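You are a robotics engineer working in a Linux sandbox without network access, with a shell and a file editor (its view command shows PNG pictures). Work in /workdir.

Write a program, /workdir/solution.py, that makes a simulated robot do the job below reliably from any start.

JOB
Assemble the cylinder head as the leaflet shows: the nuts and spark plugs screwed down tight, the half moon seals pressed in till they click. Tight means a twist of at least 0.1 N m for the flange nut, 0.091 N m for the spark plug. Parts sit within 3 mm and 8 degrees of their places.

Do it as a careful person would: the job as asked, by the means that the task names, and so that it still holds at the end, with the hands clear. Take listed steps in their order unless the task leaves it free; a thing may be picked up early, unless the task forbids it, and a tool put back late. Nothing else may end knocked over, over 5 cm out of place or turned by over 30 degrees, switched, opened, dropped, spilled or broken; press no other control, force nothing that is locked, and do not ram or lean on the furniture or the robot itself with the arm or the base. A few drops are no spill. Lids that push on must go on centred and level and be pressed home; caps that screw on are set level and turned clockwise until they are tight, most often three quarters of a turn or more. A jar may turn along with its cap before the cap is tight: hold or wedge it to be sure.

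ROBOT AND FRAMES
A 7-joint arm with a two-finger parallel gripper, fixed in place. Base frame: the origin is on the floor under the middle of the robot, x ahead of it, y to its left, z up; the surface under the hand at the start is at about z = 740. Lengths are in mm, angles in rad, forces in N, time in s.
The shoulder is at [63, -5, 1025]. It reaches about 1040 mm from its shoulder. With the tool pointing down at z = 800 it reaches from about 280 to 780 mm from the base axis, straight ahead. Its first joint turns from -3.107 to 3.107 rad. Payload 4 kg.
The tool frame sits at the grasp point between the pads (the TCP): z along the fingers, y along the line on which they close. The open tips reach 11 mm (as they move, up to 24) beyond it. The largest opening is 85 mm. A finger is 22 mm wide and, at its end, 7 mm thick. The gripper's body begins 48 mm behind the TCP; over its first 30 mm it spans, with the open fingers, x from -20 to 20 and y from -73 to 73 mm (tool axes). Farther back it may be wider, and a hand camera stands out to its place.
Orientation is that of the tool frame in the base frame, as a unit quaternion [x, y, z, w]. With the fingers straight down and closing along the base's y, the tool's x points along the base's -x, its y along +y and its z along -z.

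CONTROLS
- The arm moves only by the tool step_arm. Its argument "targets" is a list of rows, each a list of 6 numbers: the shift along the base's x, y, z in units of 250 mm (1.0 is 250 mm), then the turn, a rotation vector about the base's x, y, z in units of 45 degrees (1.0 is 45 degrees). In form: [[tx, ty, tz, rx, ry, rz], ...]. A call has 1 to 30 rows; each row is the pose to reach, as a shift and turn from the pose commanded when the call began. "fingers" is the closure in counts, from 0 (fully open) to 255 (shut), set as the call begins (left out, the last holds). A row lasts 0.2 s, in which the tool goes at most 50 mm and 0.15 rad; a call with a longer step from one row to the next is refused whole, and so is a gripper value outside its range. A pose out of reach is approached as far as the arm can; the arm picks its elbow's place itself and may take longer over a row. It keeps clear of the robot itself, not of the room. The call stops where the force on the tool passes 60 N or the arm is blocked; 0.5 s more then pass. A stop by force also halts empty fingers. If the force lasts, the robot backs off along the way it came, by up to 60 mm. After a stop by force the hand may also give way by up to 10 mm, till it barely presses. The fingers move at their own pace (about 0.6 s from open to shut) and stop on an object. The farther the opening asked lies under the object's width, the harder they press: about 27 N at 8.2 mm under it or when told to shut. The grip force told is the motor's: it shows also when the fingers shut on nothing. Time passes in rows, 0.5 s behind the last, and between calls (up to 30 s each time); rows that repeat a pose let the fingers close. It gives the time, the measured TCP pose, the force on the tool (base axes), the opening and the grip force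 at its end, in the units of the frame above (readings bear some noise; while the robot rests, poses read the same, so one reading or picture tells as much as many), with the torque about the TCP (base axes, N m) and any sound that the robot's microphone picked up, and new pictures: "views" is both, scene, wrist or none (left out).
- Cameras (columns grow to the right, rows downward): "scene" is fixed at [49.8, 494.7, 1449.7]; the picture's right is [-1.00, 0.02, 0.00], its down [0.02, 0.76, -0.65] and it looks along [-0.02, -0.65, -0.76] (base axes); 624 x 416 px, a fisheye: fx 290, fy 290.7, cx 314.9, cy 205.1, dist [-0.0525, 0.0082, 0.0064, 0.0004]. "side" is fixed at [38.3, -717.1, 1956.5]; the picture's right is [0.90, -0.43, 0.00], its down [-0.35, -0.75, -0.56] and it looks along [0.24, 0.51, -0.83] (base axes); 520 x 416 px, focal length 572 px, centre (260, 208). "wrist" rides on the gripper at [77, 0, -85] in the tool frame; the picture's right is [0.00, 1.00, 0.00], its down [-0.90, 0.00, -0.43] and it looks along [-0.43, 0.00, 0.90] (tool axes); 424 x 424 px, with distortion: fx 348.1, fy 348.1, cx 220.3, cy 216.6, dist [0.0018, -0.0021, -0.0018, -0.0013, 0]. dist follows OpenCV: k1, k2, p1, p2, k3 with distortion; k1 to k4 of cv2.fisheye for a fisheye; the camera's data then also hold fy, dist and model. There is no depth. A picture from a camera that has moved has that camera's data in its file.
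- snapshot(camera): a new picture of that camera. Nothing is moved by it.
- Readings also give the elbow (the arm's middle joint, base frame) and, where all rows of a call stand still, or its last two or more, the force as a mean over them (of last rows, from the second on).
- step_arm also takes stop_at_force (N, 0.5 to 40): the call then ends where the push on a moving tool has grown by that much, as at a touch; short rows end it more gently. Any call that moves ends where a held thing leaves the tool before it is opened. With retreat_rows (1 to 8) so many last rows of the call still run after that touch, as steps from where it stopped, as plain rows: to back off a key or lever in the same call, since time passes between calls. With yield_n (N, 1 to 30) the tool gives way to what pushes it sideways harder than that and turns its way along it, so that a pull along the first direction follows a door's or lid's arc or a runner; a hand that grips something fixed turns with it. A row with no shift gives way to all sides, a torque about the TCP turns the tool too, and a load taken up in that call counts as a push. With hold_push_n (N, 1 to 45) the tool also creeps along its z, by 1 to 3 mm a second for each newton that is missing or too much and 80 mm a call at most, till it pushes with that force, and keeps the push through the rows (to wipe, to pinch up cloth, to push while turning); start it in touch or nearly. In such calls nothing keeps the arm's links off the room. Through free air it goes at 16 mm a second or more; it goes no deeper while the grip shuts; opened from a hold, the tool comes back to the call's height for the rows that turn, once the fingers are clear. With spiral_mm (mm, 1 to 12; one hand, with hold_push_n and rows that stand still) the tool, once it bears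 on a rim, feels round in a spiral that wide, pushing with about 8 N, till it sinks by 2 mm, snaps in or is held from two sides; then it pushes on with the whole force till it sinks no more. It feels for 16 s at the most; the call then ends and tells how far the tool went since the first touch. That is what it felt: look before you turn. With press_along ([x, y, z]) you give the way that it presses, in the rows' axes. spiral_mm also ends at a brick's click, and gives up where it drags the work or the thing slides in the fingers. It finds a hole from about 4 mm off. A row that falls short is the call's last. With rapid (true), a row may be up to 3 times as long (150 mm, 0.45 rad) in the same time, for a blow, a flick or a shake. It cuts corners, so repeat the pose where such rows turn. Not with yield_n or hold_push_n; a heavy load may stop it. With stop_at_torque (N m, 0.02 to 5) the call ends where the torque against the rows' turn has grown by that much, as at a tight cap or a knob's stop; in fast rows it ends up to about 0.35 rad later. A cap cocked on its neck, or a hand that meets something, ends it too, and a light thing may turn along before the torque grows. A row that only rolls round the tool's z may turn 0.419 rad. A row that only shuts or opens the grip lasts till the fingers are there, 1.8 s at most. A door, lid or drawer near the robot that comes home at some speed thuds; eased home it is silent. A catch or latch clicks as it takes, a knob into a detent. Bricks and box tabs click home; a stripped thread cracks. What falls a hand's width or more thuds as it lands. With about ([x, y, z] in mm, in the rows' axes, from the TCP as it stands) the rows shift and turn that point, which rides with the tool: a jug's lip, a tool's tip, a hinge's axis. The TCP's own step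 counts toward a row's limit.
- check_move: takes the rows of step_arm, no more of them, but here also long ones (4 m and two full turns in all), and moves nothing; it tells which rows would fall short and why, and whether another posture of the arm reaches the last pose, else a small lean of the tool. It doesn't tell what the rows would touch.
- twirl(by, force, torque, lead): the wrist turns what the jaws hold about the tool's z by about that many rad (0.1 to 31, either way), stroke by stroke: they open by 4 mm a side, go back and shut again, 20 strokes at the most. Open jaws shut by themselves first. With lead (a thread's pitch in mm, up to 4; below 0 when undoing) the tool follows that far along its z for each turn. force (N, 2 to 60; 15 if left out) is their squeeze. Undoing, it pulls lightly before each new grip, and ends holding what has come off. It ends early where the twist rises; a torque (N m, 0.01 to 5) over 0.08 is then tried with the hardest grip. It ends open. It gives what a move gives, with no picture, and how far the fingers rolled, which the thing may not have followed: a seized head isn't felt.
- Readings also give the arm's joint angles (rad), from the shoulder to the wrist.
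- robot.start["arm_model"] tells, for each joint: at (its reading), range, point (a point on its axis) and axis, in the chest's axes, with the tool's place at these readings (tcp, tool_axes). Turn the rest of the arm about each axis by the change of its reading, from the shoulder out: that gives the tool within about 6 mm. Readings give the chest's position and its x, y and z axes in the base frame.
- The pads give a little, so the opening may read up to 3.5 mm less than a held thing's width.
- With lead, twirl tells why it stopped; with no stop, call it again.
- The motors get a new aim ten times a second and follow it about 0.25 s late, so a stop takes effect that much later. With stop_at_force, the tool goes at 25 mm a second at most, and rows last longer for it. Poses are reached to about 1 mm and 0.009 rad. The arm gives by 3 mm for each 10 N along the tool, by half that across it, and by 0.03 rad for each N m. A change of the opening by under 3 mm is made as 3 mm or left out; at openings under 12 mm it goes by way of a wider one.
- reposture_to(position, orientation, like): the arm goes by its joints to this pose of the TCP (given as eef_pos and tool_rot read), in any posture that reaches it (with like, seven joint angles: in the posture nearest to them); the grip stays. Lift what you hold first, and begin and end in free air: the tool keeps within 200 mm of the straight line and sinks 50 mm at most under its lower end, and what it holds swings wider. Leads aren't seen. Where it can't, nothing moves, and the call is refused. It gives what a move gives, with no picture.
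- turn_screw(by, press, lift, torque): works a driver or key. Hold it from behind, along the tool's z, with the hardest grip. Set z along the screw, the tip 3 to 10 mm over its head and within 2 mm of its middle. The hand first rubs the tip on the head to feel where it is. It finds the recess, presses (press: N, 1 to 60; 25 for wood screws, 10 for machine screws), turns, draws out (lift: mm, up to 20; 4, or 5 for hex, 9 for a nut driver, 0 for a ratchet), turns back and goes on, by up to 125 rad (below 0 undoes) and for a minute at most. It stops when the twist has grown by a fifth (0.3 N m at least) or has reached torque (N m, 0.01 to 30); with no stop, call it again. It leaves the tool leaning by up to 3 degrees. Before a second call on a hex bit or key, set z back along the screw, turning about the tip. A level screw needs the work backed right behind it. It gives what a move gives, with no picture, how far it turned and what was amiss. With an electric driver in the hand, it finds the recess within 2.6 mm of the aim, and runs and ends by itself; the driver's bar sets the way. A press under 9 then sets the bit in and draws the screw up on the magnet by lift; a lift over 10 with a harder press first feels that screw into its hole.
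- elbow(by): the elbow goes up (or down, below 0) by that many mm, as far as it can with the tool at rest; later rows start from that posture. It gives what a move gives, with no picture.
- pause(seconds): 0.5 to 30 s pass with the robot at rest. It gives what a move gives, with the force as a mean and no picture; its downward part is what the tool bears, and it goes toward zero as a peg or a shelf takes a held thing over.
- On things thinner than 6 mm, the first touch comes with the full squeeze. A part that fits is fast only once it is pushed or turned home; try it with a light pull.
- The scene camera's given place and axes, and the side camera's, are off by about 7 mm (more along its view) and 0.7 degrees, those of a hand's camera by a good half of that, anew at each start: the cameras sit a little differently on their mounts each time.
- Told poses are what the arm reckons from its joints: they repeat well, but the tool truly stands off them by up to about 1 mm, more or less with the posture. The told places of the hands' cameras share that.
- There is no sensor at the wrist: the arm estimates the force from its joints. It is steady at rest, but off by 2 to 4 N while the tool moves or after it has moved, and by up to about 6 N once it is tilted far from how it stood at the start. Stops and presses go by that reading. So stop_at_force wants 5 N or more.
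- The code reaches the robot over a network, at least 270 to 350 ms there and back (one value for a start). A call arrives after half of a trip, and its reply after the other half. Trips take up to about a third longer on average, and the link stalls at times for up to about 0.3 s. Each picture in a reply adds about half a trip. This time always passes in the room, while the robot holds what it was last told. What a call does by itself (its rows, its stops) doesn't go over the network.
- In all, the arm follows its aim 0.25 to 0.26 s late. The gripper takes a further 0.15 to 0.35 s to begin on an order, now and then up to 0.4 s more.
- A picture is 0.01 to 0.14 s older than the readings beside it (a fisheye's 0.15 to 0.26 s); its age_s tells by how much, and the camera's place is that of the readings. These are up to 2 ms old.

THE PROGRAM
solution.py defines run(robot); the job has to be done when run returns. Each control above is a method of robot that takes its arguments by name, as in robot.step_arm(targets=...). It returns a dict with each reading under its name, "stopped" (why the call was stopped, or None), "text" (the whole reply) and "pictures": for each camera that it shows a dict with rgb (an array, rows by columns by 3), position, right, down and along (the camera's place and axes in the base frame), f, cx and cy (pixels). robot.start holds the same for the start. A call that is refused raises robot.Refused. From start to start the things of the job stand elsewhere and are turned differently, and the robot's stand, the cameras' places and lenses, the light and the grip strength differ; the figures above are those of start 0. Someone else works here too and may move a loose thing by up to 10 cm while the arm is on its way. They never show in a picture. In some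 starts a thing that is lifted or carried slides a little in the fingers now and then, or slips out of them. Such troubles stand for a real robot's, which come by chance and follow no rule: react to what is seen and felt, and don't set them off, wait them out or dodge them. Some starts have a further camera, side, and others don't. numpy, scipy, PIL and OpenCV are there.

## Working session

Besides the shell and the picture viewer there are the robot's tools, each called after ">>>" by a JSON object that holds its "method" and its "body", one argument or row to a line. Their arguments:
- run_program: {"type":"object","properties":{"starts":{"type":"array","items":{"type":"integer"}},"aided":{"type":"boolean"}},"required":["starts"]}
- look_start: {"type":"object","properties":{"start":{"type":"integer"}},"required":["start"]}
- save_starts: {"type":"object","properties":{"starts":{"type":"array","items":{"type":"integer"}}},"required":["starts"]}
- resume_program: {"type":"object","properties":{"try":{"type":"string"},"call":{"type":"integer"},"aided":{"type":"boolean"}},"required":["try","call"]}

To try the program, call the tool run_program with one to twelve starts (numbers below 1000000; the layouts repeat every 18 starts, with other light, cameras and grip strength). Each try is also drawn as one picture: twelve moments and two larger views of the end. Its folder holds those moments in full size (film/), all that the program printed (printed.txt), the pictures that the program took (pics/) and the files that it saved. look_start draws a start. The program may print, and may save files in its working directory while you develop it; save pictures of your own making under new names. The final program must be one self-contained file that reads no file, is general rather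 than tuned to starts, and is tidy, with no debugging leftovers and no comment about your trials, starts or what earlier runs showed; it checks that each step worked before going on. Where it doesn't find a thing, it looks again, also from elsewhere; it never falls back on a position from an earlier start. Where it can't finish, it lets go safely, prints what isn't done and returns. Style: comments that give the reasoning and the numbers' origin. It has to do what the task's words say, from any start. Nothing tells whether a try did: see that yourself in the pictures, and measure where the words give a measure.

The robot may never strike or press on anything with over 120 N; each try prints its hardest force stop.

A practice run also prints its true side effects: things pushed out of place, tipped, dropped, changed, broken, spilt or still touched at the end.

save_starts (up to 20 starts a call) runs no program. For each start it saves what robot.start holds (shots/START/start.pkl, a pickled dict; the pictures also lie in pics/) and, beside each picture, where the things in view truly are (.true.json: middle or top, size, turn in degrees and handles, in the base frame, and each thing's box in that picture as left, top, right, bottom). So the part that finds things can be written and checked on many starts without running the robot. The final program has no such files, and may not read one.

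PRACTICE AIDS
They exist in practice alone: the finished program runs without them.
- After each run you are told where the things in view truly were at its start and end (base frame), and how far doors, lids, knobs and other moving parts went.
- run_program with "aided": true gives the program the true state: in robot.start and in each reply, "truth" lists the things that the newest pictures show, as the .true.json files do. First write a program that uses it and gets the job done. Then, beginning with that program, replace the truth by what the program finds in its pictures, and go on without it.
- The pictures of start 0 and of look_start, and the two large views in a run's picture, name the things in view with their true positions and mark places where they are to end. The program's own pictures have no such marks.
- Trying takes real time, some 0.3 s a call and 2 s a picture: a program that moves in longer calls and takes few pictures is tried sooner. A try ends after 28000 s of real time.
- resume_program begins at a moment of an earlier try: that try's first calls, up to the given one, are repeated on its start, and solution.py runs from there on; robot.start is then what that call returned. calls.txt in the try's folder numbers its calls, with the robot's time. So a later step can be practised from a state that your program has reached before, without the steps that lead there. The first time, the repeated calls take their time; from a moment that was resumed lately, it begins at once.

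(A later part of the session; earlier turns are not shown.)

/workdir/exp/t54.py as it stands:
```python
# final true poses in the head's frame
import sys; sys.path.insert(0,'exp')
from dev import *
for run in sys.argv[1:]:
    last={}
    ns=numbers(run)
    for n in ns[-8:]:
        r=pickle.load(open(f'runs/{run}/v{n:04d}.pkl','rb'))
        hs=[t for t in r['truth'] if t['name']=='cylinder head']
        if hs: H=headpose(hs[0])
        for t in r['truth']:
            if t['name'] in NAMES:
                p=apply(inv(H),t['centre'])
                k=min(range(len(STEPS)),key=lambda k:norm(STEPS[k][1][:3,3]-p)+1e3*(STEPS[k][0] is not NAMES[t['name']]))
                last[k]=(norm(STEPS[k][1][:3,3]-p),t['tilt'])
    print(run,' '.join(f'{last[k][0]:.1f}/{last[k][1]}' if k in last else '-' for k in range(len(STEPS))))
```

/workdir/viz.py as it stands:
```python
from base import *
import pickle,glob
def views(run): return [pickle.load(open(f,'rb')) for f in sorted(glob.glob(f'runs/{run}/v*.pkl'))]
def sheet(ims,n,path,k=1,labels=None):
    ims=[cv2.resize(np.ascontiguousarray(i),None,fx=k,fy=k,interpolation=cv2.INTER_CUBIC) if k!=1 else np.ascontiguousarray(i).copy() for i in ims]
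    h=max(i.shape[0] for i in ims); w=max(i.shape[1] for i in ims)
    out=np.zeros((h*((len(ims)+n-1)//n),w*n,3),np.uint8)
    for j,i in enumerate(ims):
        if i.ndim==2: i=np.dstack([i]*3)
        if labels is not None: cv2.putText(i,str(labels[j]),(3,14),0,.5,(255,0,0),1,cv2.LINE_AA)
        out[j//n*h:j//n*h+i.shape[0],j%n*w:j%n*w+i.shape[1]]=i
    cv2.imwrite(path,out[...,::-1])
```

```bash
cd /workdir && cat src/c_vision.py src/d_arm.py
```

```text
# ---------------------------------------------------------------- seeing

def told_pose(picture):
    u, _, v = np.linalg.svd(np.array([picture["right"], picture["down"], picture["along"]]).T)
    return pose(picture["position"], u @ v)


class Mount:
    """The hand camera: where it sits on the tool, as told and as calibrated, and how the bench looks to it."""

    def __init__(self, tool, picture):
        self.told = self.T = inv(tool) @ told_pose(picture)
        self.wood = None

    def learn_wood(self, views):
        """The wood is the warmer of the two big classes of pixels; the other is all that is grey."""
        tints = np.hstack([np.array(view.tints)[:, view.rgb[..., 0] > 60][:, ::7] for view in views])
        split = np.median(tints[0])
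        for _ in range(20):
            split = (np.median(tints[0, tints[0] >= split]) + np.median(tints[0, tints[0] <= split])) / 2
        self.wood = np.median(tints[:, tints[0] >= split], 1)


class View:
    """A picture from the hand camera."""

    def __init__(self, picture, tool, width, mount):
        self.rgb, self.mount, self.fingers = picture["rgb"], mount, fingers(min(85, round(width)))
        # The picture's axes are told with more digits than the tool's.
        self.tool = pose(tool[:3, 3], told_pose(picture)[:3, :3] @ mount.told[:3, :3].T)
        self.focal = np.array([picture["f"], picture.get("fy", picture["f"])])
        self.centre = np.array([picture["cx"], picture["cy"]])
        self.dist = np.array(picture.get("dist", np.zeros(5)), float)
        self.size = np.array(self.rgb.shape[1::-1])
        # In logarithms a contrast is the same in light and in shade; 25 counts keep the grain in the dark down.
        self.image = np.log(cv2.GaussianBlur(self.rgb.astype(np.float32), (0, 0), 0.6) + 25)

    @property
    def T(self):
        return self.tool @ self.mount.T

    def tints(self):
        """Warmth (red over blue), yellowness and brightness, as logarithms; the first two ignore shadows."""
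        r, g, b = np.log(cv2.GaussianBlur(self.rgb.astype(np.float32), (0, 0), 0.8) + 6).transpose(2, 0, 1)
        return r - b, 2 * g - r - b, g

    def colours(self):
        """From 0 to 1, how much each pixel is wood, and how much more grey, brass, red or black than the wood near it.

        Grey things are 0.3 to 0.6 less warm than the wood, brass is 0.3 to 0.7 yellower, rubber 0.7 and more darker.
        The floor can be as warm as the wood, but is far darker."""
        usual = self.mount.wood
        wood = ((abs(self.tints[0] - usual[0]) < 0.2) & (self.tints[2] > usual[2] - 0.7)).astype(np.float32)
        share = cv2.blur(wood, (91, 91)) + 0.01
        warm, yellow, bright = (tint - (cv2.blur(tint * wood, (91, 91)) + 0.01 * np.float32(level)) / share
                                for tint, level in zip(self.tints, usual))
        grey = np.clip(-warm / 0.2 - 0.5, 0, 1)
        return {"wood": wood, "grey": grey, "brass": np.clip(yellow / 0.2 - 0.5, 0, 1) * np.clip(warm / 0.2 + 1, 0, 1),
                "red": (warm > 0.3) & (yellow < -0.15),
                "black": np.clip(-bright / 0.4 - 1, 0, 1) * np.maximum(grey, np.clip(-bright / 0.4 - 3, 0, 1))}

    def edge_maps(self):
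        """For 8 directions of the normal, how clear an edge each pixel has (0 to 255)."""
        gx, gy = (cv2.Sobel(self.image, -1, dx, 1 - dx, scale=1 / 8) for dx in (1, 0))
        a, b = (gx * gx - gy * gy).sum(2), 2 * (gx * gy).sum(2)
        across = [np.maximum(a * np.cos(t) + b * np.sin(t), 0) for t in np.arange(8) * np.pi / 4]
        return np.stack([255 * g / (g + FAINT ** 2) for g in across], -1).astype(np.uint8)

    def silhouette(self, things):
        """The pixels that the things (body, pose) cover."""
        mask = np.zeros(self.rgb.shape[:2], np.uint8)
        for body, T in things:
            for corners in body.pieces:
                p = apply(inv(self.T) @ T, corners)
                p = p[p[:, 2] > 5]
                if len(p) > 2:
                    uv = np.clip(p[:, :2] / p[:, 2:] * self.focal + self.centre, -2e4, 2e4)
                    cv2.fillConvexPoly(mask, cv2.convexHull((uv * 8).astype(np.int32)), 1, shift=3)
        return mask

    def scale(self, p):
        """Pixels per mm at a point."""
        return self.focal[0] / max(apply(inv(self.T), p)[2], 30)

    def pixels(self, p):
        """Where points in the camera's own frame show."""
        x, y = np.moveaxis(np.clip(p[..., :2] / np.maximum(p[..., 2:], 1), -2, 2), -1, 0)
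        k1, k2, p1, p2, k3 = self.dist
        r2 = x * x + y * y
        gain = 1 + r2 * (k1 + r2 * (k2 + r2 * k3))
        return np.stack([x * gain + 2 * p1 * x * y + p2 * (r2 + 2 * x * x),
                         y * gain + 2 * p2 * x * y + p1 * (r2 + 2 * y * y)], -1) * self.focal + self.centre

    def project(self, P):
        return self.pixels(apply(inv(self.T), P))

    def ground(self, uv, z):
        """The point at height z that shows at each pixel."""
        K = np.array([[self.focal[0], 0, self.centre[0]], [0, self.focal[1], self.centre[1]], [0, 0, 1]])
        flat = cv2.undistortPoints(np.asarray(uv, float).reshape(-1, 1, 2), K, self.dist)[:, 0]
        rays = np.c_[flat, np.ones(len(flat))] @ self.T[:3, :3].T
        points = self.T[:3, 3] + rays * (z - self.T[2, 3]) / np.minimum(rays[:, 2:], -0.05)
        return points.reshape(*np.shape(uv)[:-1], 3)

    def shows(self, P, blockers=(), margin=4):
        """Whether each point lies in the picture, and not behind the fingers or a blocker (body, pose)."""
        uv = self.project(P)
        seen = (uv > margin).all(1) & (uv < self.size - 1 - margin).all(1)
        for body, T in [(self.fingers, self.tool), *blockers]:
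            if seen.any():
                back = inv(T)
                seen[seen] = ~body.hides(apply(back, P[seen]), apply(back, self.T[:3, 3]),
                                         -1.0 if body is self.fingers else 0.8)
        return seen

    def outline(self, shape, T, blockers=(), tweak=np.zeros(6)):
        """The visible edges of a shape at T: points in the camera's frame, their pixels, their normals there."""
        local = inv(nudged(self.T, tweak)) @ T
        E = shape.edges(inv(local)[:3, 3])
        E = E[self.shows(apply(T, E[:, :3]), blockers)]
        p = apply(local, E[:, :3])
        uv = self.pixels(p)
        along = (self.pixels(p + E[:, 3:] @ local[:3, :3].T * 0.1) - uv) * p[:, 2:] / self.focal * 10
        keep = norm(along, axis=1) > 0.25       # an edge seen end-on has no direction
        return p[keep], uv[keep], unit(along[keep]) @ [[0, 1], [-1, 0]]

    def edge_near(self, uv, normals, reach):
        """The offset along each normal to the likeliest edge within reach (px), and that edge's contrast."""
        s = np.arange(-reach - 1, reach + 1.01, 0.5)
        spots = (uv[:, None, None] + s[:, None, None] * normals[:, None, None]
                 + np.array([[-1], [0], [1]]) * (normals @ [[0, 1], [-1, 0]])[:, None, None])
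        spots = spots.reshape(len(uv), -1, 2).astype(np.float32)
        profile = cv2.remap(self.image, spots, None, cv2.INTER_CUBIC, borderMode=cv2.BORDER_REPLICATE)
        profile = profile.reshape(len(uv), len(s), 3, 3).mean(2)
        slope, s = norm(profile[:, 2:] - profile[:, :-2], axis=2), s[1:-1]
        peaks = (slope[:, 1:-1] >= slope[:, 2:]) & (slope[:, 1:-1] > slope[:, :-2])
        merit = peaks * np.sqrt(slope[:, 1:-1]) * np.exp(-(s[1:-1] / reach) ** 2)
        i, rows = merit.argmax(1) + 1, np.arange(len(uv))
        a, b, c = slope[rows, i - 1], slope[rows, i], slope[rows, i + 1]
        offset = s[i] + np.clip(0.25 * (a - c) / np.minimum(a - 2 * b + c, -1e-6), -0.5, 0.5)
        return offset, peaks.any(1) * b * b / (b * b + FAINT ** 2)


FAINT = 0.07                    # an edge of this slope (per px, in log colour) counts half; wood grain has less
VIEW_SPREAD = [0.25] * 3 + [0.0007] * 3     # how far the camera stands off the arm's reckoning from pose to pose
MOUNT_SPREAD = [4.0, 4.0, 7.0] + [0.008] * 3    # the task's figures for the told mount: more along its view
LYING = [5, 5, 3, 0.08, 0.08, 0.3]          # the doubts about a first guess: shift, then turn
TUMBLED = [8, 8, 8, 0.25, 0.25, 0.25]
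LEVEL = [30, 30, 30, 0.002, 0.002, 0.5]
STANDING = [30, 30, 0.3, 0.0005, 0.0005, 0.5]


class Fit:
    """A shape's pose T, moved until its edges lie on the pictures' edges.

    spread is the doubt about the given pose (shift, then turn, in the given axes); reach lists the search
    widths in px, round by round. With calibrate the camera's mount is solved for as well.
    match is the share of the visible edges that were found, seen their number."""

    def __init__(self, shape, T, views, spread, reach=(5, 3, 2, 2), blockers=(), axes=np.eye(3), calibrate=False):
        self.shape, self.T = shape, T
        mount = views[0].mount
        prior = np.concatenate([spread, MOUNT_SPREAD if calibrate else [1e-6] * 6, VIEW_SPREAD * len(views)]) ** -2.0
        x = np.zeros(len(prior))
        if calibrate:
            off = inv(mount.told) @ mount.T
            x[6:12] = *off[:3, 3], *rotvec(off)
        for width in reach:
            J, d, contrast = self.measure(views, x, width, blockers, axes)
            step = np.zeros(len(x))
            for _ in range(4):      # reweighting, so that foreign edges lose their say
                weight = contrast / (1 + ((d - J @ step) / max(width / 4, 0.45)) ** 2) / max(width / 4, 0.6) ** 2
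                step = np.linalg.solve((J.T * weight) @ J + np.diag(prior), (J.T * weight) @ d - prior * x)
            x += step
            self.T = pose(self.T[:3, 3] + axes @ step[:3], rot(axes @ step[3:6]) @ self.T[:3, :3])
            if calibrate:
                mount.T = nudged(mount.told, x[6:12])
        hits = contrast * np.exp(-((d - J @ step) / 0.9) ** 2)
        self.seen, self.match = len(hits), hits.sum() / max(len(hits), 1)

    def measure(self, views, x, width, blockers, axes):
        """Each edge point's offset from its edge in the picture, and how the unknowns move it."""
        rows = [np.zeros((0, len(x) + 2))]
        for i, view in enumerate(views):
            own = slice(12 + 6 * i, 18 + 6 * i)
            p, uv, normals = view.outline(self.shape, self.T, blockers, x[own])
            if len(p):
                g = normals * view.focal / p[:, 2:]
                g = np.c_[g, -(g * p[:, :2]).sum(1) / p[:, 2]]
                lever = p - apply(inv(view.T), self.T[:3, 3])
                R = view.T[:3, :3].T @ axes
                J = np.zeros((len(p), len(x)))
                J[:, :6] = np.c_[g @ R, np.cross(lever, g) @ R]
                J[:, 6:12] = J[:, own] = -np.c_[g, np.cross(p, g)]
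                rows.append(np.column_stack([J, *view.edge_near(uv, normals, width)]))
        rows = np.vstack(rows)
        return rows[:, :-2], rows[:, -2], rows[:, -1]


def grow(mask, px):
    n = 2 * int(round(px)) + 1
    return cv2.dilate(mask, cv2.getStructuringElement(cv2.MORPH_ELLIPSE, (n, n)))


def search(shape, views, turns, spots, slack, blockers=(), resting=True):
    """For each turn of a shape, the spot at which most of its edges lie within slack mm of the pictures' edges.

    The spots are for its lowest point if it is resting, else for its middle. Returns (score, pose) for each turn."""
    middle = spots.mean(0)
    maps = [cv2.GaussianBlur(grow(view.edge_maps, 0.6 * slack * view.scale(middle)), (0, 0),
                             0.5 * slack * view.scale(middle)) for view in views]
    results = []
    for R in turns:
        lift = -Z * (shape.body.points @ R[2]).min() * resting
        total, count = np.zeros(len(spots)), 0
        for view, edges in zip(views, maps):
            _, uv, normals = view.outline(shape, pose(middle + lift, R), blockers)
            shifts = view.project(spots + lift) - view.project(middle + lift)
            u, v = (np.clip((uv[:, None, i] + shifts[:, i] + 0.5).astype(int), 0, view.size[i] - 1) for i in (0, 1))
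            bins = np.round(np.arctan2(normals[:, 1], normals[:, 0]) * 8 / np.pi).astype(int) % 8
            total += edges[v, u, bins[:, None]].sum(0)
            count += len(uv)
        results.append((total.max() / 255 / (count + 10), pose(spots[total.argmax()] + lift, R)))
    return results




# ---------------------------------------------------------------- the arm

# Link lengths as robot.start["arm_model"] gives them.
UPPER_ARM, FOREARM, HAND = 420.8, 314.4, 309.5
SHOULDER = np.array([60.0, 0, 1025])
REACH = (252.0, 724.0)          # shoulder to wrist; the elbow's ends give 243 and 735


def posture(T):
    """Joint angles that put the tool at T with the elbow up; None if it is out of reach."""
    z = T[:3, 2]
    v = T[:3, 3] - HAND * z - SHOULDER
    d = norm(v)
    if not REACH[0] - 2 < d < REACH[1] + 2 or np.hypot(*v[:2]) < 150:
        return None
    azimuth = np.arctan2(v[1], v[0])
    out = np.array([np.cos(azimuth), np.sin(azimuth), 0])
    left = np.array([-out[1], out[0], 0])
    elbow = np.arccos((d * d - UPPER_ARM ** 2 - FOREARM ** 2) / (2 * UPPER_ARM * FOREARM))
    rise = np.arcsin(v[2] / d) + np.arccos((UPPER_ARM ** 2 + d * d - FOREARM ** 2) / (2 * UPPER_ARM * d))
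    fore = out * np.cos(rise - elbow) + Z * np.sin(rise - elbow)
    hinge, bend = unit(np.cross(fore, z)), angle(fore, z)
    twist = np.arctan2(-np.cross(left, hinge) @ fore, left @ hinge)
    spin = np.arctan2(np.cross(hinge, T[:3, 1]) @ z, -hinge @ T[:3, 1])
    return np.array([azimuth, np.pi / 2 - rise, 0, elbow, twist, bend, spin])


def strain(T):
    """How awkward a tool pose is for the arm: 0 is easy, inf is not to be used."""
    q = posture(T)
    # The joints end at 3.05 (5th, 7th) and 2.04 (6th); the wrist is singular where the 6th is 0.
    if q is None or abs(q[4]) > 1.75 or not 0.22 < q[5] < 1.93 or abs(q[6]) > 2.95:
        return np.inf
    return (0.3 * q[4] ** 2 + 0.05 * q[6] ** 2 + 8 * max(0, abs(q[6]) - 2.2) ** 2
            + 3 * max(0, 0.45 - q[5]) + 3 * max(0, q[5] - 1.75))


def to_polar(T):
    """A tool pose as the wrist's azimuth and radius, the TCP's height, the lean and the spin."""
    wrist = T[:3, 3] - HAND * T[:3, 2] - SHOULDER
    azimuth = np.arctan2(wrist[1], wrist[0])
    R = rot(-Z * azimuth) @ T[:3, :3]
    lean = align(-Z, R[:, 2])
    x = lean.T @ R[:, 0]
    return np.array([azimuth, np.hypot(*wrist[:2]), T[2, 3], *rotvec(lean)[:2], np.arctan2(x[1], x[0])])


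def from_polar(c):
    """The inverse of to_polar; the wrist is drawn in or out as far as the arm's reach asks."""
    R = rot(Z * c[0]) @ rot([c[3], c[4], 0]) @ heading(c[5] + np.pi)
    height = c[2] - HAND * R[2, 2] - SHOULDER[2]
    r = np.clip(c[1], *np.sqrt(np.maximum(np.square(REACH) - height ** 2, 0)))
    return pose(SHOULDER + [r * np.cos(c[0]), r * np.sin(c[0]), height] + HAND * R[:, 2], R)


def line_path(A, B, step=45.0, twist=0.14):
    """Poses along the straight line from A to B, within the limits of a row (50 mm, 0.15 rad)."""
    d, w = B[:3, 3] - A[:3, 3], rotvec(B[:3, :3] @ A[:3, :3].T)
    n = max(1, int(np.ceil(max(norm(d) / step, norm(w) / twist))))
    return [pose(A[:3, 3] + d * k / n, rot(w * k / n) @ A[:3, :3]) for k in range(1, n + 1)]


def polar_path(a, b, step):
    """Poses from a to b (polar), so that the way stays in reach and the last joint in range.

    The wrist takes the chord, which keeps a carried part over the bench, but stays 230 mm off the shoulder."""
    def between(t):
        c, swing = a + (b - a) * t, np.clip(abs(b[0] - a[0]), 0.01, 3.0)
        chord = np.sin(swing) / (np.sin((1 - t) * swing) / a[1] + np.sin(t * swing) / b[1])
        c[1] = max(chord, min(a[1], b[1], 230))
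        return from_polar(c)

    times = np.linspace(0, 1, 25 + int(20 * abs(b[0] - a[0])))
    fine = [between(t) for t in times]
    rows = np.cumsum([0] + [max(norm(Q[:3, 3] - P[:3, 3]) / step, norm(rotvec(Q @ inv(P))) / 0.135)
                            for P, Q in zip(fine, fine[1:])])
    marks = np.linspace(0, rows[-1], int(rows[-1]) + 2)[1:]
    return [between(t) for t in np.interp(marks, rows, times)]


def counts(width):
    """The closure to ask for an opening; the jaws are linear."""
    return int(np.clip(round(255 * (1 - width / STROKE)), 0, 255))


class Arm:
    """The robot's controls in terms of poses. Moves start from the measured pose, so nothing drifts."""

    def __init__(self, robot):
        self.robot, self.heard = robot, ""
        self.note(robot.start)

    def note(self, reply):
        self.reply = reply
        self.T = pose(reply["eef_pos"], Rotation.from_quat(reply["tool_rot"]).as_matrix())
        self.width = reply["grip_width"]
        self.stopped = reply.get("stopped") or ""
        self.heard += str(reply.get("heard") or "")
        self.joints = np.array(reply["joint angles"], float)
        return reply

    def rows(self, path):
        return [[float(x) for x in (*(P[:3, 3] - self.T[:3, 3]) / 250,
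                                    *rotvec(P[:3, :3] @ self.T[:3, :3].T) / (np.pi / 4))] for P in path]

    def follow(self, path, rest=0, views=None, **options):
        """Runs through the poses, in as few calls as may be. False if the arm stopped or fell short."""
        path = [path[0]] + [P for A, B in zip(path, path[1:]) for P in line_path(A, B, 48, 0.147)] + [path[-1]] * rest
        while path:
            path[:1] = line_path(self.T, path[0], 48, 0.147)
            part = list(itertools.takewhile(
                lambda P: norm(rotvec(P[:3, :3] @ self.T[:3, :3].T)) < 2.9, path[:30]))
            path = path[len(part):]
            if views and not path:
                options["views"] = views
            self.note(self.robot.step_arm(targets=self.rows(part), **options))
            if self.stopped or "out of reach" in self.reply["text"]:
                return False
        return True

    def stand(self, rows, **options):
        """Rows that stand still, while the jaws or a press do their work."""
        self.note(self.robot.step_arm(targets=[[0.0] * 6] * rows, **options))

    def rise(self, z):
        self.follow(self.legs(self.T, z, 30)[0] or [self.T])

    def legs(self, T, over, step):
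        """The way to T as three paths: up to the height over, across, and down."""
        a, b, q = to_polar(self.T), to_polar(T), posture(T)
        a[5] = self.joints[6] + wrap(a[5] - self.joints[6])
        if q is not None:
            b[5] = q[6] + wrap(b[5] - q[6])
        up, down = a.copy(), b.copy()
        up[2], down[2] = max(a[2], over), max(b[2], over)
        return [polar_path(c, d, step) if norm(c - d) > 0.5 or c is up else []
                for c, d in ((a, up), (up, down), (down, b))]
```

```bash
cd /workdir && sed -n 1,260p src/e_scene.py
```

```text
# ---------------------------------------------------------------- the bench

class Thing:
    """A shape at a pose; merit (0 to 1) tells how well the pictures bore it out."""

    def __init__(self, shape, T, merit=1.0):
        self.shape, self.T, self.merit = shape, T, merit
        self.checked = False        # whether it has been looked at from close by

    @property
    def at(self):
        return self.T[:3, 3]

    @property
    def solid(self):
        return self.shape.body, self.T


def solids(things):
    return [thing.solid for thing in things]


def overlap(thing, others):
    """How deep a thing reaches into any of the others."""
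    depth = 0
    for other in others:
        if norm(other.at - thing.at) < other.shape.body.radius + thing.shape.body.radius:
            for a, b in ((thing, other), (other, thing)):
                P = b.shape.body.points
                P = apply(b.T, np.vstack([P, P / 2]) if b.shape in FILL else P)     # a small part's inside too
                if other.shape is HEAD:
                    P = P[SOCKETS.gap(apply(inv(other.T), P)) > 0]
                depth = max(depth, -a.shape.body.gap(apply(inv(a.T), P)).min(initial=0))
    return depth


def grid(centre, radius, step, heights):
    """Spots within a radius round the centre, at each height."""
    t = np.arange(-(radius // step), radius // step + 1) * step
    return np.array([(centre[0] + x, centre[1] + y, z) for x in t for y in t for z in heights
                     if np.hypot(x, y) <= radius])


def best_views(views, p, count, blockers=()):
    """The nearest views that show the point."""
    seeing = [view for view in views if view.shows(np.array([p]), blockers, 8)[0]]
    return sorted(seeing, key=lambda view: norm(view.T[:3, 3] - p))[:count]


class Plan:
    """The survey's pictures as one map of the bench from above, in cells of 4 mm."""

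    CELL, CORNER, SIZE = 4.0, np.array([-500.0, -1100.0]), (400, 550)

    def __init__(self, views):
        self.views = views
        self.cells = np.moveaxis(np.indices(self.SIZE), 0, -1) * self.CELL + self.CORNER
        wood = cv2.morphologyEx((self.layer("wood", TABLE) > 0.7).astype(np.uint8), cv2.MORPH_OPEN, np.ones((3, 3)))
        _, labels, stats, _ = cv2.connectedComponentsWithStats(wood)
        big = 1 + np.flatnonzero(stats[1:, cv2.CC_STAT_AREA] >= 0.2 * stats[1:, cv2.CC_STAT_AREA].max(initial=0))
        if not len(big):
            raise Trouble("the bench is not in sight")
        self.edges = ConvexHull(self.cells[np.isin(labels, big)]).equations      # a bench top is convex

    def bare(self):
        """The share of bare wood in the 100 mm round each cell."""
        return cv2.blur(np.nan_to_num(self.layer("wood", TABLE)), (25, 25))

    def layer(self, colour, z, views=None, ground=None):
        """The share of the views in which each cell, taken at height z, has the colour (nan where none shows it).
        ground gives the pixels of a view that count; else all do that the fingers leave free."""
        total, count = np.zeros(self.SIZE), np.zeros(self.SIZE)
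        for view in views or self.views:
            uv = view.project(np.dstack([self.cells, np.full(self.SIZE, z)])).astype(np.float32)
            free = ground(view) if ground else grow(view.silhouette([(view.fingers, view.tool)]), 8) == 0
            free = cv2.remap(free.astype(np.uint8), uv, None, cv2.INTER_NEAREST)
            total += free * cv2.remap(view.colours[colour], uv, None, cv2.INTER_LINEAR)
            count += free
        return total / np.where(count, count, np.nan)

    def inside(self, P):
        """How far each point lies within the bench's edge."""
        return -functools.reduce(np.maximum, (P[..., 0] * a + P[..., 1] * b + c for a, b, c in self.edges))

    @functools.lru_cache(maxsize=4)
    def inside_picture(self, view):
        """The same for the ground at each pixel of a picture."""
        pixels = np.moveaxis(np.indices(view.rgb.shape[:2])[::-1, ::4, ::4], 0, -1) + 1.5
        return cv2.resize(self.inside(view.ground(pixels, TABLE)).astype(np.float32), tuple(view.size))

    def rectangles(self, length, width, z, count, views=None, ground=None):
        """The poses of the grey patches on the bench, taken at height z, that are most like such a rectangle."""
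        grey = np.nan_to_num(self.layer("grey", z, views, ground) - 0.5) * (self.inside(self.cells) > 0)
        yaws = np.arange(36) * np.pi / 36
        n = int((np.hypot(length, width) / 2 + 30) / self.CELL)
        x, y = (np.indices((2 * n + 1,) * 2) - n) * self.CELL
        scores = np.zeros((len(yaws), *self.SIZE), np.float32)
        for score, yaw in zip(scores, yaws):
            out = np.maximum(abs(x * np.cos(yaw) + y * np.sin(yaw)) - length / 2,
                             abs(y * np.cos(yaw) - x * np.sin(yaw)) - width / 2)
            core, halo = out < 0, (out > 5) & (out < 30)
            kernel = core / core.sum() - 0.5 * halo / halo.sum()
            score[:] = cv2.filter2D(grey, -1, kernel, borderType=cv2.BORDER_CONSTANT)
        best = scores.max(0)
        for _ in range(count):
            cell = np.unravel_index(best.argmax(), self.SIZE)
            yield pose((*self.cells[cell], TABLE), rot(Z * yaws[scores[:, cell[0], cell[1]].argmax()]))
            best[norm(self.cells - self.cells[cell], axis=2) < 70] = -1


def locate(shape, views, guesses, radius, swing, slack, spread=STANDING, blockers=()):
    """The best fit of a big thing near any of the guessed poses, within a radius and a swing either way."""
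    fits = []
    for T in guesses:
        near = [view for view in views if view.shows(apply(T, shape.sharp[::5, :3]), blockers).mean() > 0.15]
        if near:
            step = 2 * slack / shape.body.radius
            turns = [rot(Z * yaw) @ T[:3, :3] for yaw in np.arange(-(swing // step), swing // step + 1) * step]
            spots = grid(T[:3, 3], radius, 1.5 * slack, [apply(T, shape.body.points)[:, 2].min()])
            _, T = max(search(shape, near, turns, spots, slack, blockers), key=lambda found: found[0])
            fits.append(Fit(shape, T, near, spread, (8, 6, 4, 3, 2, 2), blockers))
    return max(fits, key=lambda fit: fit.match * min(fit.seen, 100), default=None)


HALF_TURN = turn(Z * np.pi)


def find_head(plan):
    """The best fit of the head, if any. From above it is a grey patch whose middle lies 23.5 mm off the camshaft."""
    guesses = [T @ side @ pose(Y * 23.5) for T in plan.rectangles(316, 150, TABLE + 70, 3)
               for side in (np.eye(4), HALF_TURN)]
    return locate(HEAD, plan.views, guesses, 30, 0.15, 4)


def calibrate(head, views):
    """Solves for the camera's mount, till the pictures agree on the head's pose, and returns that.

    The head has parallel edges 6 to 8 mm apart, to which a joint fit can lock on wrongly. So it is first sought
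    in each picture alone: seen from different sides, a camera off its place puts it in different places."""
    mount = views[0].mount
    for solved in range(4):
        alone = [locate(HEAD, [view], [levelled(head, TABLE)], 24, 0.03, 2) for view in views]
        if not all(alone):
            break
        places = np.array([fit.T[:2, 3] for fit in alone])
        if solved and np.ptp(places, axis=0).max() < 1.5 and np.mean([fit.match for fit in alone]) > 0.4:
            return head
        effects = np.vstack([np.c_[np.eye(2), -view.T[:2, :2]] for view in views])
        place, offset = np.linalg.lstsq(effects, places.ravel(), rcond=None)[0].reshape(2, 2)
        mount.T, head = mount.T @ pose((*offset, 0)), pose((*place, TABLE), head[:3, :3])
        for reach in [(10, 6, 4, 2)] * 2 + [(3, 2, 2)]:
            head = Fit(HEAD, levelled(head, TABLE), views, STANDING, reach, calibrate=True).T
    mount.T = mount.told
    raise Trouble("the pictures don't agree on where the cylinder head is")


SMALL = {"grey": (TAPPET, CAP, PLUG, SEAL), "brass": (NUT,)}    # the parts that a blob of each colour may be
FILL = {TAPPET: 0.5, CAP: 0.5, PLUG: 0.3, SEAL: 0.8, NUT: 0.6}  # metal mirrors the wood, except where it faces up
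BOARDS = (PLUG_BOARD, CAM_BOARD)
# A part's merit is the share of its edges that were found, times how well its colour matched.
CLEAR = 0.45                    # a part in plain view reaches this
SURE = 0.28                     # the least at which a part counts as seen
CREDIBLE = 0.2                  # the least that is worth a close look before the whole bench is searched


def in_the_way(blockers, views, centre, radius):
    """Those blockers that hide anything near the centre in one of the views."""
    P = centre + box(*[(-radius, 0, radius)] * 2, (0, radius))
    return [(body, T) for body, T in blockers
            if any(body.hides(apply(inv(T), P), apply(inv(T), view.T[:3, 3])).any() for view in views)]


class Scene:
    """What is known to be on the bench."""

    def __init__(self, plan, head):
        self.plan, self.head = plan, head
        self.furniture, self.loose = [], []
        self.fitted = []            # (shape, pose in the head's frame)
        self.losses = []            # places where parts have gone astray
        self.refuted = []           # places where a close look found nothing to take

    def assembly(self):
        return [self.head] + [Thing(shape, self.head.T @ T) for shape, T in self.fitted]

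    def things(self, but=()):
        return [thing for thing in self.assembly() + self.furniture + self.loose if thing not in but]

    def find_leaflet(self):
        """Adds the leaflet, which stands facing the head. True if it is seen."""
        guesses = [T if (T[:3, 3] - self.head.at) @ T[:3, 1] > 0 else T @ HALF_TURN
                   for T in self.plan.rectangles(420, 190, TABLE + 3, 3, ground=self.open_ground)]
        fits = [locate(LEAFLET, self.plan.views, [T @ pose(Y * -95)], 70, 0.2, 4, blockers=solids(self.things()))
                for T in guesses]
        found = [Thing(LEAFLET, fit.T, fit.match * min(1, fit.seen / 40)) for fit in fits if fit]
        found = [thing for thing in found if thing.merit > CLEAR and overlap(thing, [self.head]) < 10]
        self.furniture += sorted(found, key=lambda thing: thing.merit)[-1:]
        return bool(found)

    def take_stock(self, views):
        """Finds the parts and their boards."""
        self.find_camshaft(self.plan.views)
        self.scan(views)
        self.find_boards(views)

    def find_camshaft(self, views):
        """Adds the camshaft, a long grey patch. It is sought level at the height of its saddles, then at any slant,
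        and on top of the head if that is where it was lost."""
        def ground(view):       # the floor beyond the bench is grey too
            return self.open_ground(view) & (self.plan.inside_picture(view) > 9)

        guesses = [shifted(T, Z * 41) for T in self.plan.rectangles(240, 22, TABLE + 43, 3, views, ground)]
        fit = locate(CAMSHAFT, views, guesses, 20, 0.1, 2, LEVEL, solids(self.things()))
        found = [Thing(CAMSHAFT, fit.T, fit.match * min(1, fit.seen / 180))] if fit else []
        if not fit or found[0].merit < CLEAR:
            spots = [T[:3, 3] for T in guesses]
            spots += [np.array([*p[:2], TABLE + RIM + 10]) for p in self.losses[-1:] if self.head_gap(p) < 30]
            found += [self.puzzle_out(CAMSHAFT, best_views(views, p, 3), p) for p in spots if best_views(views, p, 1)]
        best = max(found, key=lambda thing: thing.merit, default=None)
        if best and best.merit > CLEAR and self.enter(best):
            self.find_boards(views)
            return best
        return None

    def find_boards(self, views):
        """Adds the boards that are not known yet, by the parts in their holders, which lie along a board's x.
        The camshaft is at its board's origin, 41 mm up; the plugs stand 70 mm apart, 110 mm from theirs."""
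        shafts = [thing for thing in self.loose if thing.shape is CAMSHAFT and abs(thing.at[2] - TABLE - 41) < 6]
        plugs = [thing for thing in self.loose if thing.shape is PLUG and thing.T[2, 2] > 0.9]
        clues = [(CAM_BOARD, shaft.at, shaft.T[:3, 0], 0) for shaft in shafts]
        clues += [(PLUG_BOARD, (a.at + b.at) / 2, a.at - b.at, 110) for a, b in itertools.combinations(plugs, 2)
                  if abs(norm(a.at - b.at) - 70) < 10]
        for shape, at, along, offset in clues:
            if all(thing.shape is not shape for thing in self.furniture):
                T = pose((*at[:2], TABLE), rot(Z * np.arctan2(along[1], along[0])))
                guesses = [T @ side @ pose(Y * offset) for side in (np.eye(4), HALF_TURN)]
                fit = locate(shape, views, guesses, 6, 0.04, 1.5, blockers=solids(self.things()))
                if fit and fit.seen > 40:
                    self.furniture.append(Thing(shape, fit.T, fit.match))

    def supports(self, at, radius):
        """The heights on which a part within a radius of this point may lie: the bench, or a board (9 mm)."""
        depths = []
        for board in self.furniture:
            if board.shape in BOARDS:
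                slab, p = board.shape.body.pieces[0][:, :2], apply(inv(board.T), at)[:2]
                depths.append(min(*(p - slab.min(0)), *(slab.max(0) - p)))
        depth = max(depths, default=-np.inf)
        return [TABLE] * int(depth < radius) + [TABLE + 9] * int(depth > -radius or len(depths) < 2)

    def open_ground(self, view, but=()):
        """The pixels that neither the fingers nor a known thing cover."""
        known = [thing for thing in self.things(but) if thing.shape not in BOARDS]
        return (grow(view.silhouette(solids(known)), 4) | grow(view.silhouette([(view.fingers, view.tool)]), 6)) == 0

    def blobs(self, view):
        """The patches in a picture that could be a part and that no known thing explains: (size, colour, pixel)."""
        free, inside = self.open_ground(view), self.plan.inside_picture(view)
        square = np.ones((3, 3), np.uint8)
```

```bash
cd /workdir && sed -n 260,520p src/e_scene.py
```

```text
        square = np.ones((3, 3), np.uint8)
        # The floor is grey too, so grey only counts well within the bench's edge.
        masks = {colour: cv2.morphologyEx(cv2.morphologyEx(
            ((view.colours[colour] > 0.5) & free & (inside > margin)).astype(np.uint8),
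            cv2.MORPH_CLOSE, square), cv2.MORPH_OPEN, square) for colour, margin in (("grey", 9), ("brass", -15))}
        # What joins on to something long or red, or runs out of the picture, is not one of the parts.
        red = view.colours["red"] & free
        _, groups, spans, _ = cv2.connectedComponentsWithStats(grow(masks["grey"] | masks["brass"] | red, 2))
        for colour, mask in masks.items():
            _, labels, stats, centres = cv2.connectedComponentsWithStats(mask)
            for i in range(1, len(stats)):
                at = view.ground(centres[i], TABLE + 15)
                scale, area, group = view.scale(at), stats[i, cv2.CC_STAT_AREA], groups[labels == i][0]
                corner, span = spans[group, :2], spans[group, 2:4]
                if (area > 30 * scale ** 2 and span.max() < 170 * scale and red[groups == group].sum() < 25 * scale ** 2
                        and corner.min() > 0 and (corner + span < view.size).all() and norm(at - self.head.at) < 750):
                    yield area, colour, centres[i]

    def judge(self, shape, T, views, spread, blockers, ground, reach=(4, 3, 2, 2)):
        """A part fitted from the pose T. Its merit is the share of its edges that were found, cut down where its
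        silhouette lacks its colour, where that colour goes on beyond it (over each view's open ground), and where
        it would reach into the assembly."""
        fit = Fit(shape, T, views, spread, reach, blockers)
        area, inside, around = 1e-6, 1e-6, 0
        for view, free in zip(views, ground):
            mask = view.silhouette([(shape.body, fit.T)])
            halo = (grow(mask, 5 * view.scale(fit.T[:3, 3])) > grow(mask, 1)) & (self.plan.inside_picture(view) > 5)
            if shape.colour == "grey":      # grey in front of grey tells nothing
                mask = mask * free
            colour = view.colours[shape.colour]
            area, inside, around = area + mask.sum(), inside + (colour * mask).sum(), around + colour[halo & free].sum()
        thing = Thing(shape, fit.T @ turn(X * np.pi) if shape is TAPPET and fit.T[2, 2] < 0 else fit.T)
        edges = fit.match * min(1, fit.seen / (180 if shape is CAMSHAFT else 30))       # a few edge points prove little
        colour = min(1, inside / area / FILL.get(shape, 0.5)) * inside / (inside + around)
        thing.merit = edges * colour * np.clip(1.75 - overlap(thing, self.assembly()) / 4, 0, 1)
        return thing

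    def identify(self, shape, views, source, uv):
        """The best fit of a part of that shape to the blob at uv in the source view."""
        at = source.ground(uv, TABLE + 15)
        everything = solids(self.things())
        views = [source] + best_views([view for view in views if view is not source], at, 2, everything[:1])
        blockers = in_the_way(everything, views, at, shape.body.radius)
        slack = 0.3 + shape.body.radius / 20
        found = []
        for tilt, period in shape.rests:
            heights = shape.body.points @ tilt[2]
            # The blob is mostly the part's top. It lies on the bench or on a board.
            spots = np.vstack([grid(source.ground(uv, z + 0.75 * np.ptp(heights)), 0.5 * shape.body.radius,
                                    1.5 * slack, [z]) for z in self.supports(at, shape.body.radius)])
            turns = [rot(Z * yaw) @ tilt for yaw in np.arange(0, period - 0.01, 2.4 * slack / shape.body.radius)]
            found += sorted(search(shape, views, turns, spots, slack, blockers), key=lambda f: -f[0])[:2]
        found = sorted(found, key=lambda f: -f[0])[:6]
        ground = [self.open_ground(view) for view in views]
        return max((self.judge(shape, T, views, LYING, blockers, ground) for _, T in found),
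                   key=lambda thing: thing.merit)

    def scan(self, views):
        """Adds the parts that these pictures show and that are not known yet."""
        new, tried = [], []
        for _, colour, uv, view in sorted(((*blob, view) for view in views for blob in self.blobs(view)),
                                          key=lambda blob: -blob[0]):
            at = view.ground(uv, TABLE + 15)
            explained = grow(view.silhouette(solids(new)), 3)[int(uv[1]), int(uv[0])]
            if explained or sum(norm(at - p) < 12 for p in tried) > 1:
                continue
            tried.append(at)
            best = max((self.identify(shape, views, view, uv) for shape in SMALL[colour]), key=lambda t: t.merit)
            if best.merit > SURE and self.enter(best):
                new.append(best)
        return new

    def enter(self, part):
        """Puts a part on the map, unless a better one takes up its room. True if it did."""
        rivals = [thing for thing in self.loose if overlap(part, [thing]) > 3]
        if any(thing.checked or thing.merit > part.merit for thing in rivals):
            return False
        self.loose = [thing for thing in self.loose if thing not in rivals] + [part]
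        return True

    def puzzle_out(self, shape, views, at):
        """The best fit of a part that lies any way up near a point: on the head, or leaning on something."""
        r = shape.body.radius
        blockers = in_the_way(solids(self.things()), views, at, r)
        slack = 1 + r / 30
        axis, spins = shape.spindle
        count = int(4 * np.pi * (r / (2.4 * slack)) ** 2)
        heights = (2 * np.arange(count) + 1) / count - 1
        # Steps of the golden angle spread the directions evenly over the sphere.
        directions = [rot(Z * 2.4 * k) @ (np.sqrt(1 - h * h), 0, h) for k, h in enumerate(heights)]
        # Where the spindle lies across the part, its two ends look alike.
        turns = [align(axis, d) @ rot(axis * 2 * np.pi * k / spins) for d in directions if axis is Z or 0 <= d[2] < 0.8
                 for k in range(spins)]
        step = max(1.5 * slack, 3)      # a long part's middle is far up if it stands on end
        spots = grid(at, 8 + min(r / 2, 30), 1.5 * slack, at[2] + np.arange(-3 * step, np.clip(r - 5, 20, 30), step))
        found = sorted(search(shape, views, turns, spots, slack, blockers, False), key=lambda f: -f[0])[:25]
        ground = [self.open_ground(view) for view in views]
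        return max((self.judge(shape, T, views, TUMBLED, blockers, ground, (8, 5, 3, 2, 2)) for _, T in found),
                   key=lambda thing: thing.merit)

    def review(self, views, part):
        """Brings the bench up to date from close pictures of a part. Returns what lies in its place, if anything.
        The neighbours in full view are taken off the map meanwhile, so that a false one can't mask a true one."""
        def blockers(thing):
            return in_the_way(solids(self.things([thing])), views, thing.at, thing.shape.body.radius)

        for board in self.furniture:
            if board.shape in BOARDS:
                spread = [1.5, 1.5, 0.1, 1e-4, 1e-4, 0.01]
                board.T = Fit(board.shape, board.T, views, spread, blockers=blockers(board)).T
        near = [thing for thing in self.loose if thing.shape in FILL and thing is not part and all(
            view.shows(apply(thing.T, thing.shape.body.points), blockers(thing)).mean() > 0.7 for view in views)]
        self.loose = [thing for thing in self.loose if thing not in near + [part]]
        found = self.recognise_camshaft(views, part) if part.shape is CAMSHAFT else self.recognise(views, part)
        if found:
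            found.checked = True
            self.loose = [thing for thing in self.loose if overlap(found, [thing]) < 3] + [found]
        else:
            self.refuted.append(part.at)
        for thing in sorted(near, key=lambda thing: -thing.merit):
            seen = self.refit(views, thing)
            if 0.08 < seen.merit < CLEAR:
                seen = self.recognise(views, thing, False) or thing
            if seen.merit > SURE and self.enter(seen):
                seen.checked = thing.checked and seen.shape is thing.shape
        self.scan(views)
        return found

    def refit(self, views, part):
        """A part, fitted anew from where it was thought to be."""
        blockers = in_the_way(solids(self.things()), views, part.at, part.shape.body.radius)
        ground = [self.open_ground(view) for view in views]
        return self.judge(part.shape, part.T, views, LYING, blockers, ground, (8, 5, 3, 2, 2))

    def recognise_camshaft(self, views, part):
        """The camshaft where it was thought to be, or None. Its lobes tell how far it has rolled."""
        blockers = in_the_way(solids(self.things()), views, part.at, CAMSHAFT.body.radius)
        fit = locate(CAMSHAFT, views, [part.T], 10, 0.1, 2, [30, 30, 30, 0.05, 0.05, 0.5], blockers)
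        T = fit.T if fit and fit.match > 0.45 else self.puzzle_out(CAMSHAFT, views, part.at).T
        fit = max((Fit(CAMSHAFT, T @ turn(X * roll), views, TUMBLED, (6, 4, 2, 2), blockers)
                   for roll in rad(range(0, 360, 30))), key=lambda fit: fit.match)
        return Thing(CAMSHAFT, fit.T, fit.match) if fit.match > 0.4 else None

    def recognise(self, views, part, thorough=True):
        """The small part that close pictures show where this one was thought to be, or None. Far from where the
        parts belong, and against the head's many edges, only a clear one counts."""
        blockers = in_the_way(solids(self.things()), views, part.at, part.shape.body.radius)
        ground = [self.open_ground(view) for view in views]
        options = [self.refit(views, part)]
        if not self.on_head(part):
            top = views[0].project(part.at + Z * (part.at[2] - part.shape.body.lowest(part.T)) / 2)
            alike = SMALL.get(part.shape.colour, SMALL["grey"])
            options += [self.identify(shape, views, views[0], top) for shape in alike]
        unclear = 0.08 < max(thing.merit for thing in options) < CLEAR and not self.stray(part)
        if thorough and (unclear or self.head_gap(part.at) < 20):       # it may lean on something
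            options.append(self.puzzle_out(part.shape, views, part.at))
        best = max(options, key=lambda thing: thing.merit)
        # Within the fit's own doubt about its tilt, a part that is nearly upright stands level. A seal may rock.
        if angle(best.T[:3, 2], Z) < rad(3 if best.shape is SEAL else 7):
            level = self.judge(best.shape, levelled(best.T, best.at[2]), views, LEVEL, blockers, ground)
            best = level if level.merit > 0.87 * best.merit else best
        # The pictures tell a height to about 2 mm only; the top that the part lies on tells it better.
        gap = min((z - best.shape.body.lowest(best.T) for z in self.supports(best.at, 5)), key=abs)
        if abs(gap) < 3:
            best.T = shifted(best.T, Z * gap)
        return best if best.merit > (CLEAR if self.stray(best) or self.on_head(best) else SURE) else None

    def examine(self, views, shape, seat):
        """The pose (in the head's frame) of the part that is on or over a seat, or None if there is none. An empty
        seat has much the same outline as its part, so the edges that the part should hide count against it."""
        assembly, screwed = self.assembly(), shape in (NUT, PLUG)
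        spread = [1, 1, 4, 0.03, 0.03, 0.2 if screwed else 0.02]
        guesses = [self.head.T @ shifted(seat, Z * rise) @ turn(Z * yaw)
                   for rise in (0, 3, 6, 9) for yaw in (rad([0, 15, 30, 45]) if screwed else [0])]
        fits = [Fit(shape, T, views, spread, (4, 3, 2, 2), solids(assembly)) for T in guesses]
        fit = max(fits, key=lambda fit: fit.match - 0.01 * abs(fit.T[2, 3] - TABLE - seat[2, 3]))
        T, showing = inv(self.head.T) @ fit.T, [0]
        for view, thing in itertools.product(views, assembly):
            others = solids(other for other in assembly if other is not thing)
            p, uv, normals = view.outline(thing.shape, thing.T, others)
            eye = inv(self.head.T @ seat) @ view.T
            covered = shape.body.hides(apply(eye, p), eye[:3, 3], 1.0)
            if covered.any():
                offsets, contrast = view.edge_near(uv[covered], normals[covered], 2)
                showing += list(contrast * np.exp(-(offsets / 1.2) ** 2))
        in_line = norm(T[:2, 3] - seat[:2, 3]) < 3 and angle(T[:3, 2], Z) < rad(8)      # the task's limits
        if in_line and fit.match - 0.5 * np.mean(showing) > SURE and T[2, 3] > seat[2, 3] - 4:
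            return shifted(T, Z * max(0, seat[2, 3] - T[2, 3]))
        return None

    def head_gap(self, p):
        """How far a point lies beside the head, seen from above."""
        return HEAD.body.gap(apply(inv(self.head.T), [(*p[:2], TABLE + 10)]))[0]

    def on_head(self, thing):
        return self.head_gap(thing.at) < 0

    def stray(self, thing):
        """By how much a thing is more than 150 mm from the head, the boards and where parts were lost."""
        homes = [self.head] + [thing for thing in self.furniture if thing.shape in BOARDS]
        gaps = [home.shape.body.gap(apply(inv(home.T), [thing.at]))[0] for home in homes]
        return max(0, min(gaps + [norm((thing.at - p)[:2]) - 50 for p in self.losses]) - 150)

    def credit(self, thing, shape):
        """How credible it is that a thing is a part of this shape. A stray thing is more likely a bit of something
        else, and from afar the grey parts can be taken for each other. What lies on the head is in the way, so it
        goes first."""
        doubt = self.stray(thing) / 200 + 0.25 * sum(norm(thing.at - p) < 15 for p in self.refuted)
        if norm((thing.at - SHOULDER)[:2]) > 950:       # out of any reach
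            return -np.inf
        if thing.shape is shape:
            return thing.merit - doubt + 0.5 * self.on_head(thing)
        alike = shape in SMALL["grey"] and thing.shape in SMALL["grey"] and not thing.checked and not doubt
        return CREDIBLE + 0.01 / (1 + thing.merit) if alike else -np.inf

    def likeliest(self, shape):
        best = max(self.loose, key=lambda thing: self.credit(thing, shape), default=None)
        return best if best and self.credit(best, shape) > -np.inf else None

    def seek(self, shape, views):
        """Adds all that is new in these pictures; True if there is a credible new part of that shape."""
        new = [self.find_camshaft(views)] if shape is CAMSHAFT else []
        new += self.scan(views)
        return any(thing and thing.shape is shape and self.credit(thing, shape) > CREDIBLE for thing in new)

    def changes(self, shape, head_then, then, now):
        """Compares two like sets of pictures of the head. Returns up to three places where they agree that there
        are new edges which no known thing explains, each as a part to be looked at more closely."""
        layers = []
        for z in np.arange(8, 140, 6):      # the places where a part's middle could be: 4 to 16 mm over something
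            P = np.array(list(itertools.product(range(-210, 211, 5), range(-155, 111, 5), [z])), float)
            height = np.minimum(HEAD.body.gap(P), z)
            layers.append(apply(self.head.T, P[(height > 4) & (height < 16)]))
        P = np.vstack(layers)
        P = P[self.plan.inside(P) > 0]
        total, count = np.zeros(len(P)), np.zeros(len(P))
        known = solids(self.assembly()[1:] + self.loose)
        for old, new in zip(then, now):
            pixels = np.moveaxis(np.indices(new.rgb.shape[:2])[::-1], 0, -1)
            uv = old.project(apply(head_then @ inv(self.head.T), new.ground(pixels, TABLE + 60))).astype(np.float32)
            before = np.dstack([cv2.remap(grow(edges, 2), uv, None, cv2.INTER_NEAREST, borderValue=255)
                                for edges in np.moveaxis(old.edge_maps, 2, 0).copy()])
            fresh = (new.edge_maps.astype(np.float32) - before).max(2).clip(0) / 255
            fresh *= grow(new.silhouette(known + [(new.fingers, new.tool)]), 4) == 0
            fresh = cv2.GaussianBlur(fresh, (0, 0), min(shape.body.radius / 2, 10) * new.scale(self.head.at + Z * 60))
            seen = np.concatenate([new.shows(part, solids(self.assembly())) for part in np.array_split(P, 10)])
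            u, v = new.project(P[seen]).round().astype(int).T
            total[seen] += np.sqrt(fresh[v, u])
            count += seen
        score, marks = total / (count + 0.7), []
        while len(marks) < 3 and score.max() > CREDIBLE:
            marks.append(Thing(shape, pose(P[score.argmax()]), score.max()))
            score[norm(P - marks[-1].at, axis=1) < 22] = 0
        return marks
```

```bash
cd /workdir && ./py exp/t54.py 040_start45 040_start46 040_start47 040_start48 040_start60 040_start61; cat dev.py | head -40; ls shots | head -30; ls start0 start0/pics; grep -l -i leaflet exp/*.py *.py | head -20
```

```text
040_start45 0.1/0 0.6/0 0.9/0 1.0/0 1.0/0 0.8/0 1.9/0 0.5/0 0.6/0 1.0/0 1.1/0 1.4/0 2.4/0 1.0/0 1.5/0
040_start46 1.2/0 1.0/0 1.8/0 1.6/0 0.6/0 0.5/0 1.6/0 0.7/0 1.0/0 1.2/0 1.5/0 0.9/0 1.5/0 0.6/0 0.8/0
040_start47 1.4/0 1.4/0 1.5/0 0.5/0 0.5/1 1.4/0 1.5/0 1.1/0 1.1/0 1.2/0 1.1/0 0.9/0 1.5/0 0.9/0 0.9/0
040_start48 0.8/0 0.6/0 0.6/0 1.4/0 0.5/0 0.7/0 0.5/0 0.5/0 0.7/0 0.5/0 1.1/0 1.2/0 1.5/0 0.7/0 0.9/0
040_start60 1.4/0 0.6/0 0.6/0 0.8/0 0.5/0 1.5/0 0.7/0 1.2/0 1.0/0 0.5/0 0.9/0 1.5/0 1.2/0 0.9/0 0.6/0
040_start61 1.3/0 1.4/0 1.4/0 0.4/0 1.1/0 0.9/0 0.7/0 0.8/0 1.2/0 0.7/0 1.0/0 1.5/0 1.2/0 1.3/0 0.7/0
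import pickle,glob,time
from lib import *
from viz import sheet,views as raw
np.set_printoptions(precision=2,suppress=True,linewidth=200)
def runname(s): return f'006_start{s}' if s<9 else f'007_start{s}'
def toolof(v): return pose(v['eef_pos'],Rotation.from_quat(v['tool_rot']).as_matrix())
def load(run):
    R=[v for v in raw(run) if v.get('pictures')]
    m=Mount(toolof(R[0]),R[0]['pictures']['wrist'])
    return R,[View(v['pictures']['wrist'],toolof(v),v['grip_width'],m) for v in R]
def truths(s):
    out={}
    for f in glob.glob(f'/workdir/shots/{s}/pics/*.true.json'):
        import json; j=json.load(open(f))
        for t in (j if isinstance(j,list) else j['things']): out[(t['name'],tuple(t['centre']))]=t
    return list(out.values())
def headpose(t): return pose([*t['centre'][:2],740],rot(Z*rad(t['yaw'])))@pose([0,23.5,0])
def draw(view,things,z=2,crop=None,at=None,blockers=()):
    im=view.rgb; o=np.zeros(2)
    if crop:
        c=np.clip(view.project(things[0][1][:3,3] if at is None else at).astype(int),crop,424-crop); im=im[c[1]-crop:c[1]+crop,c[0]-crop:c[0]+crop]; o=c-crop
    im=cv2.resize(im,None,fx=z,fy=z,interpolation=cv2.INTER_CUBIC)
    for k,(sh,T) in enumerate(things):
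        for u in view.outline(sh,T,blockers)[1]-o: cv2.circle(im,tuple(np.round(((u+.5)*z-.5)*16).astype(int)),13,[(255,0,0),(0,255,0),(0,128,255)][k%3],-1,cv2.LINE_AA,4)
    return im
def show(T): return np.r_[T[:3,3],np.degrees(Rotation.from_matrix(T[:3,:3]).as_euler('xyz'))]
NAMES={'bucket tappet':TAPPET,'cam bearing cap':CAP,'camshaft':CAMSHAFT,'flange nut':NUT,'half moon seal':SEAL,'spark plug':PLUG}
def survey(s):
    m,H,tr=pickle.load(open('tmp/cal.pkl','rb'))[s]; R,V=load(runname(s)); V[0].mount.T=m
    return V,H,tr
SH={s.name:s for s in (HEAD,LEAFLET,PLUG_BOARD,CAM_BOARD,*NAMES.values())}
def rec(run,n,m=None):
    """a traced picture: (reply, view)"""
    r=pickle.load(open(f'/workdir/runs/{run}/v{n:04d}.pkl','rb'))
    if m is None:
        m=Mount(toolof(r),r['pictures']['wrist']); m.T=r['mount']; m.wood=r['wood']
        if np.ndim(m.wood)==0: m.learn_wood([View(q['pictures']['wrist'],toolof(q),85,m) for q in [pickle.load(open(f'/workdir/runs/{run}/v{k:04d}.pkl','rb')) for k in numbers(run)[:6]]])
    return r,View(r['pictures']['wrist'],toolof(r),r['grip_width'],m)
def numbers(run): return sorted(int(f[-8:-4]) for f in glob.glob(f'/workdir/runs/{run}/v[0-9][0-9][0-9][0-9].pkl'))
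def things(r): return [Thing(SH[n],T,k) for n,T,k in r['things']]
0
1
10
11
118
12
13
14
15
16
17
2
219
3
320
4
421
5
6
7
8
9
start0:
pics

start0/pics:
000_scene.json
000_scene.png
000_side.json
000_side.png
000_wrist.json
000_wrist.png
exp/t31.py
exp/t48.py
exp/t49.py
exp/t53.py
dev.py
lib.py
solution.py
t10.py
t12.py
t6.py
t9.py
```

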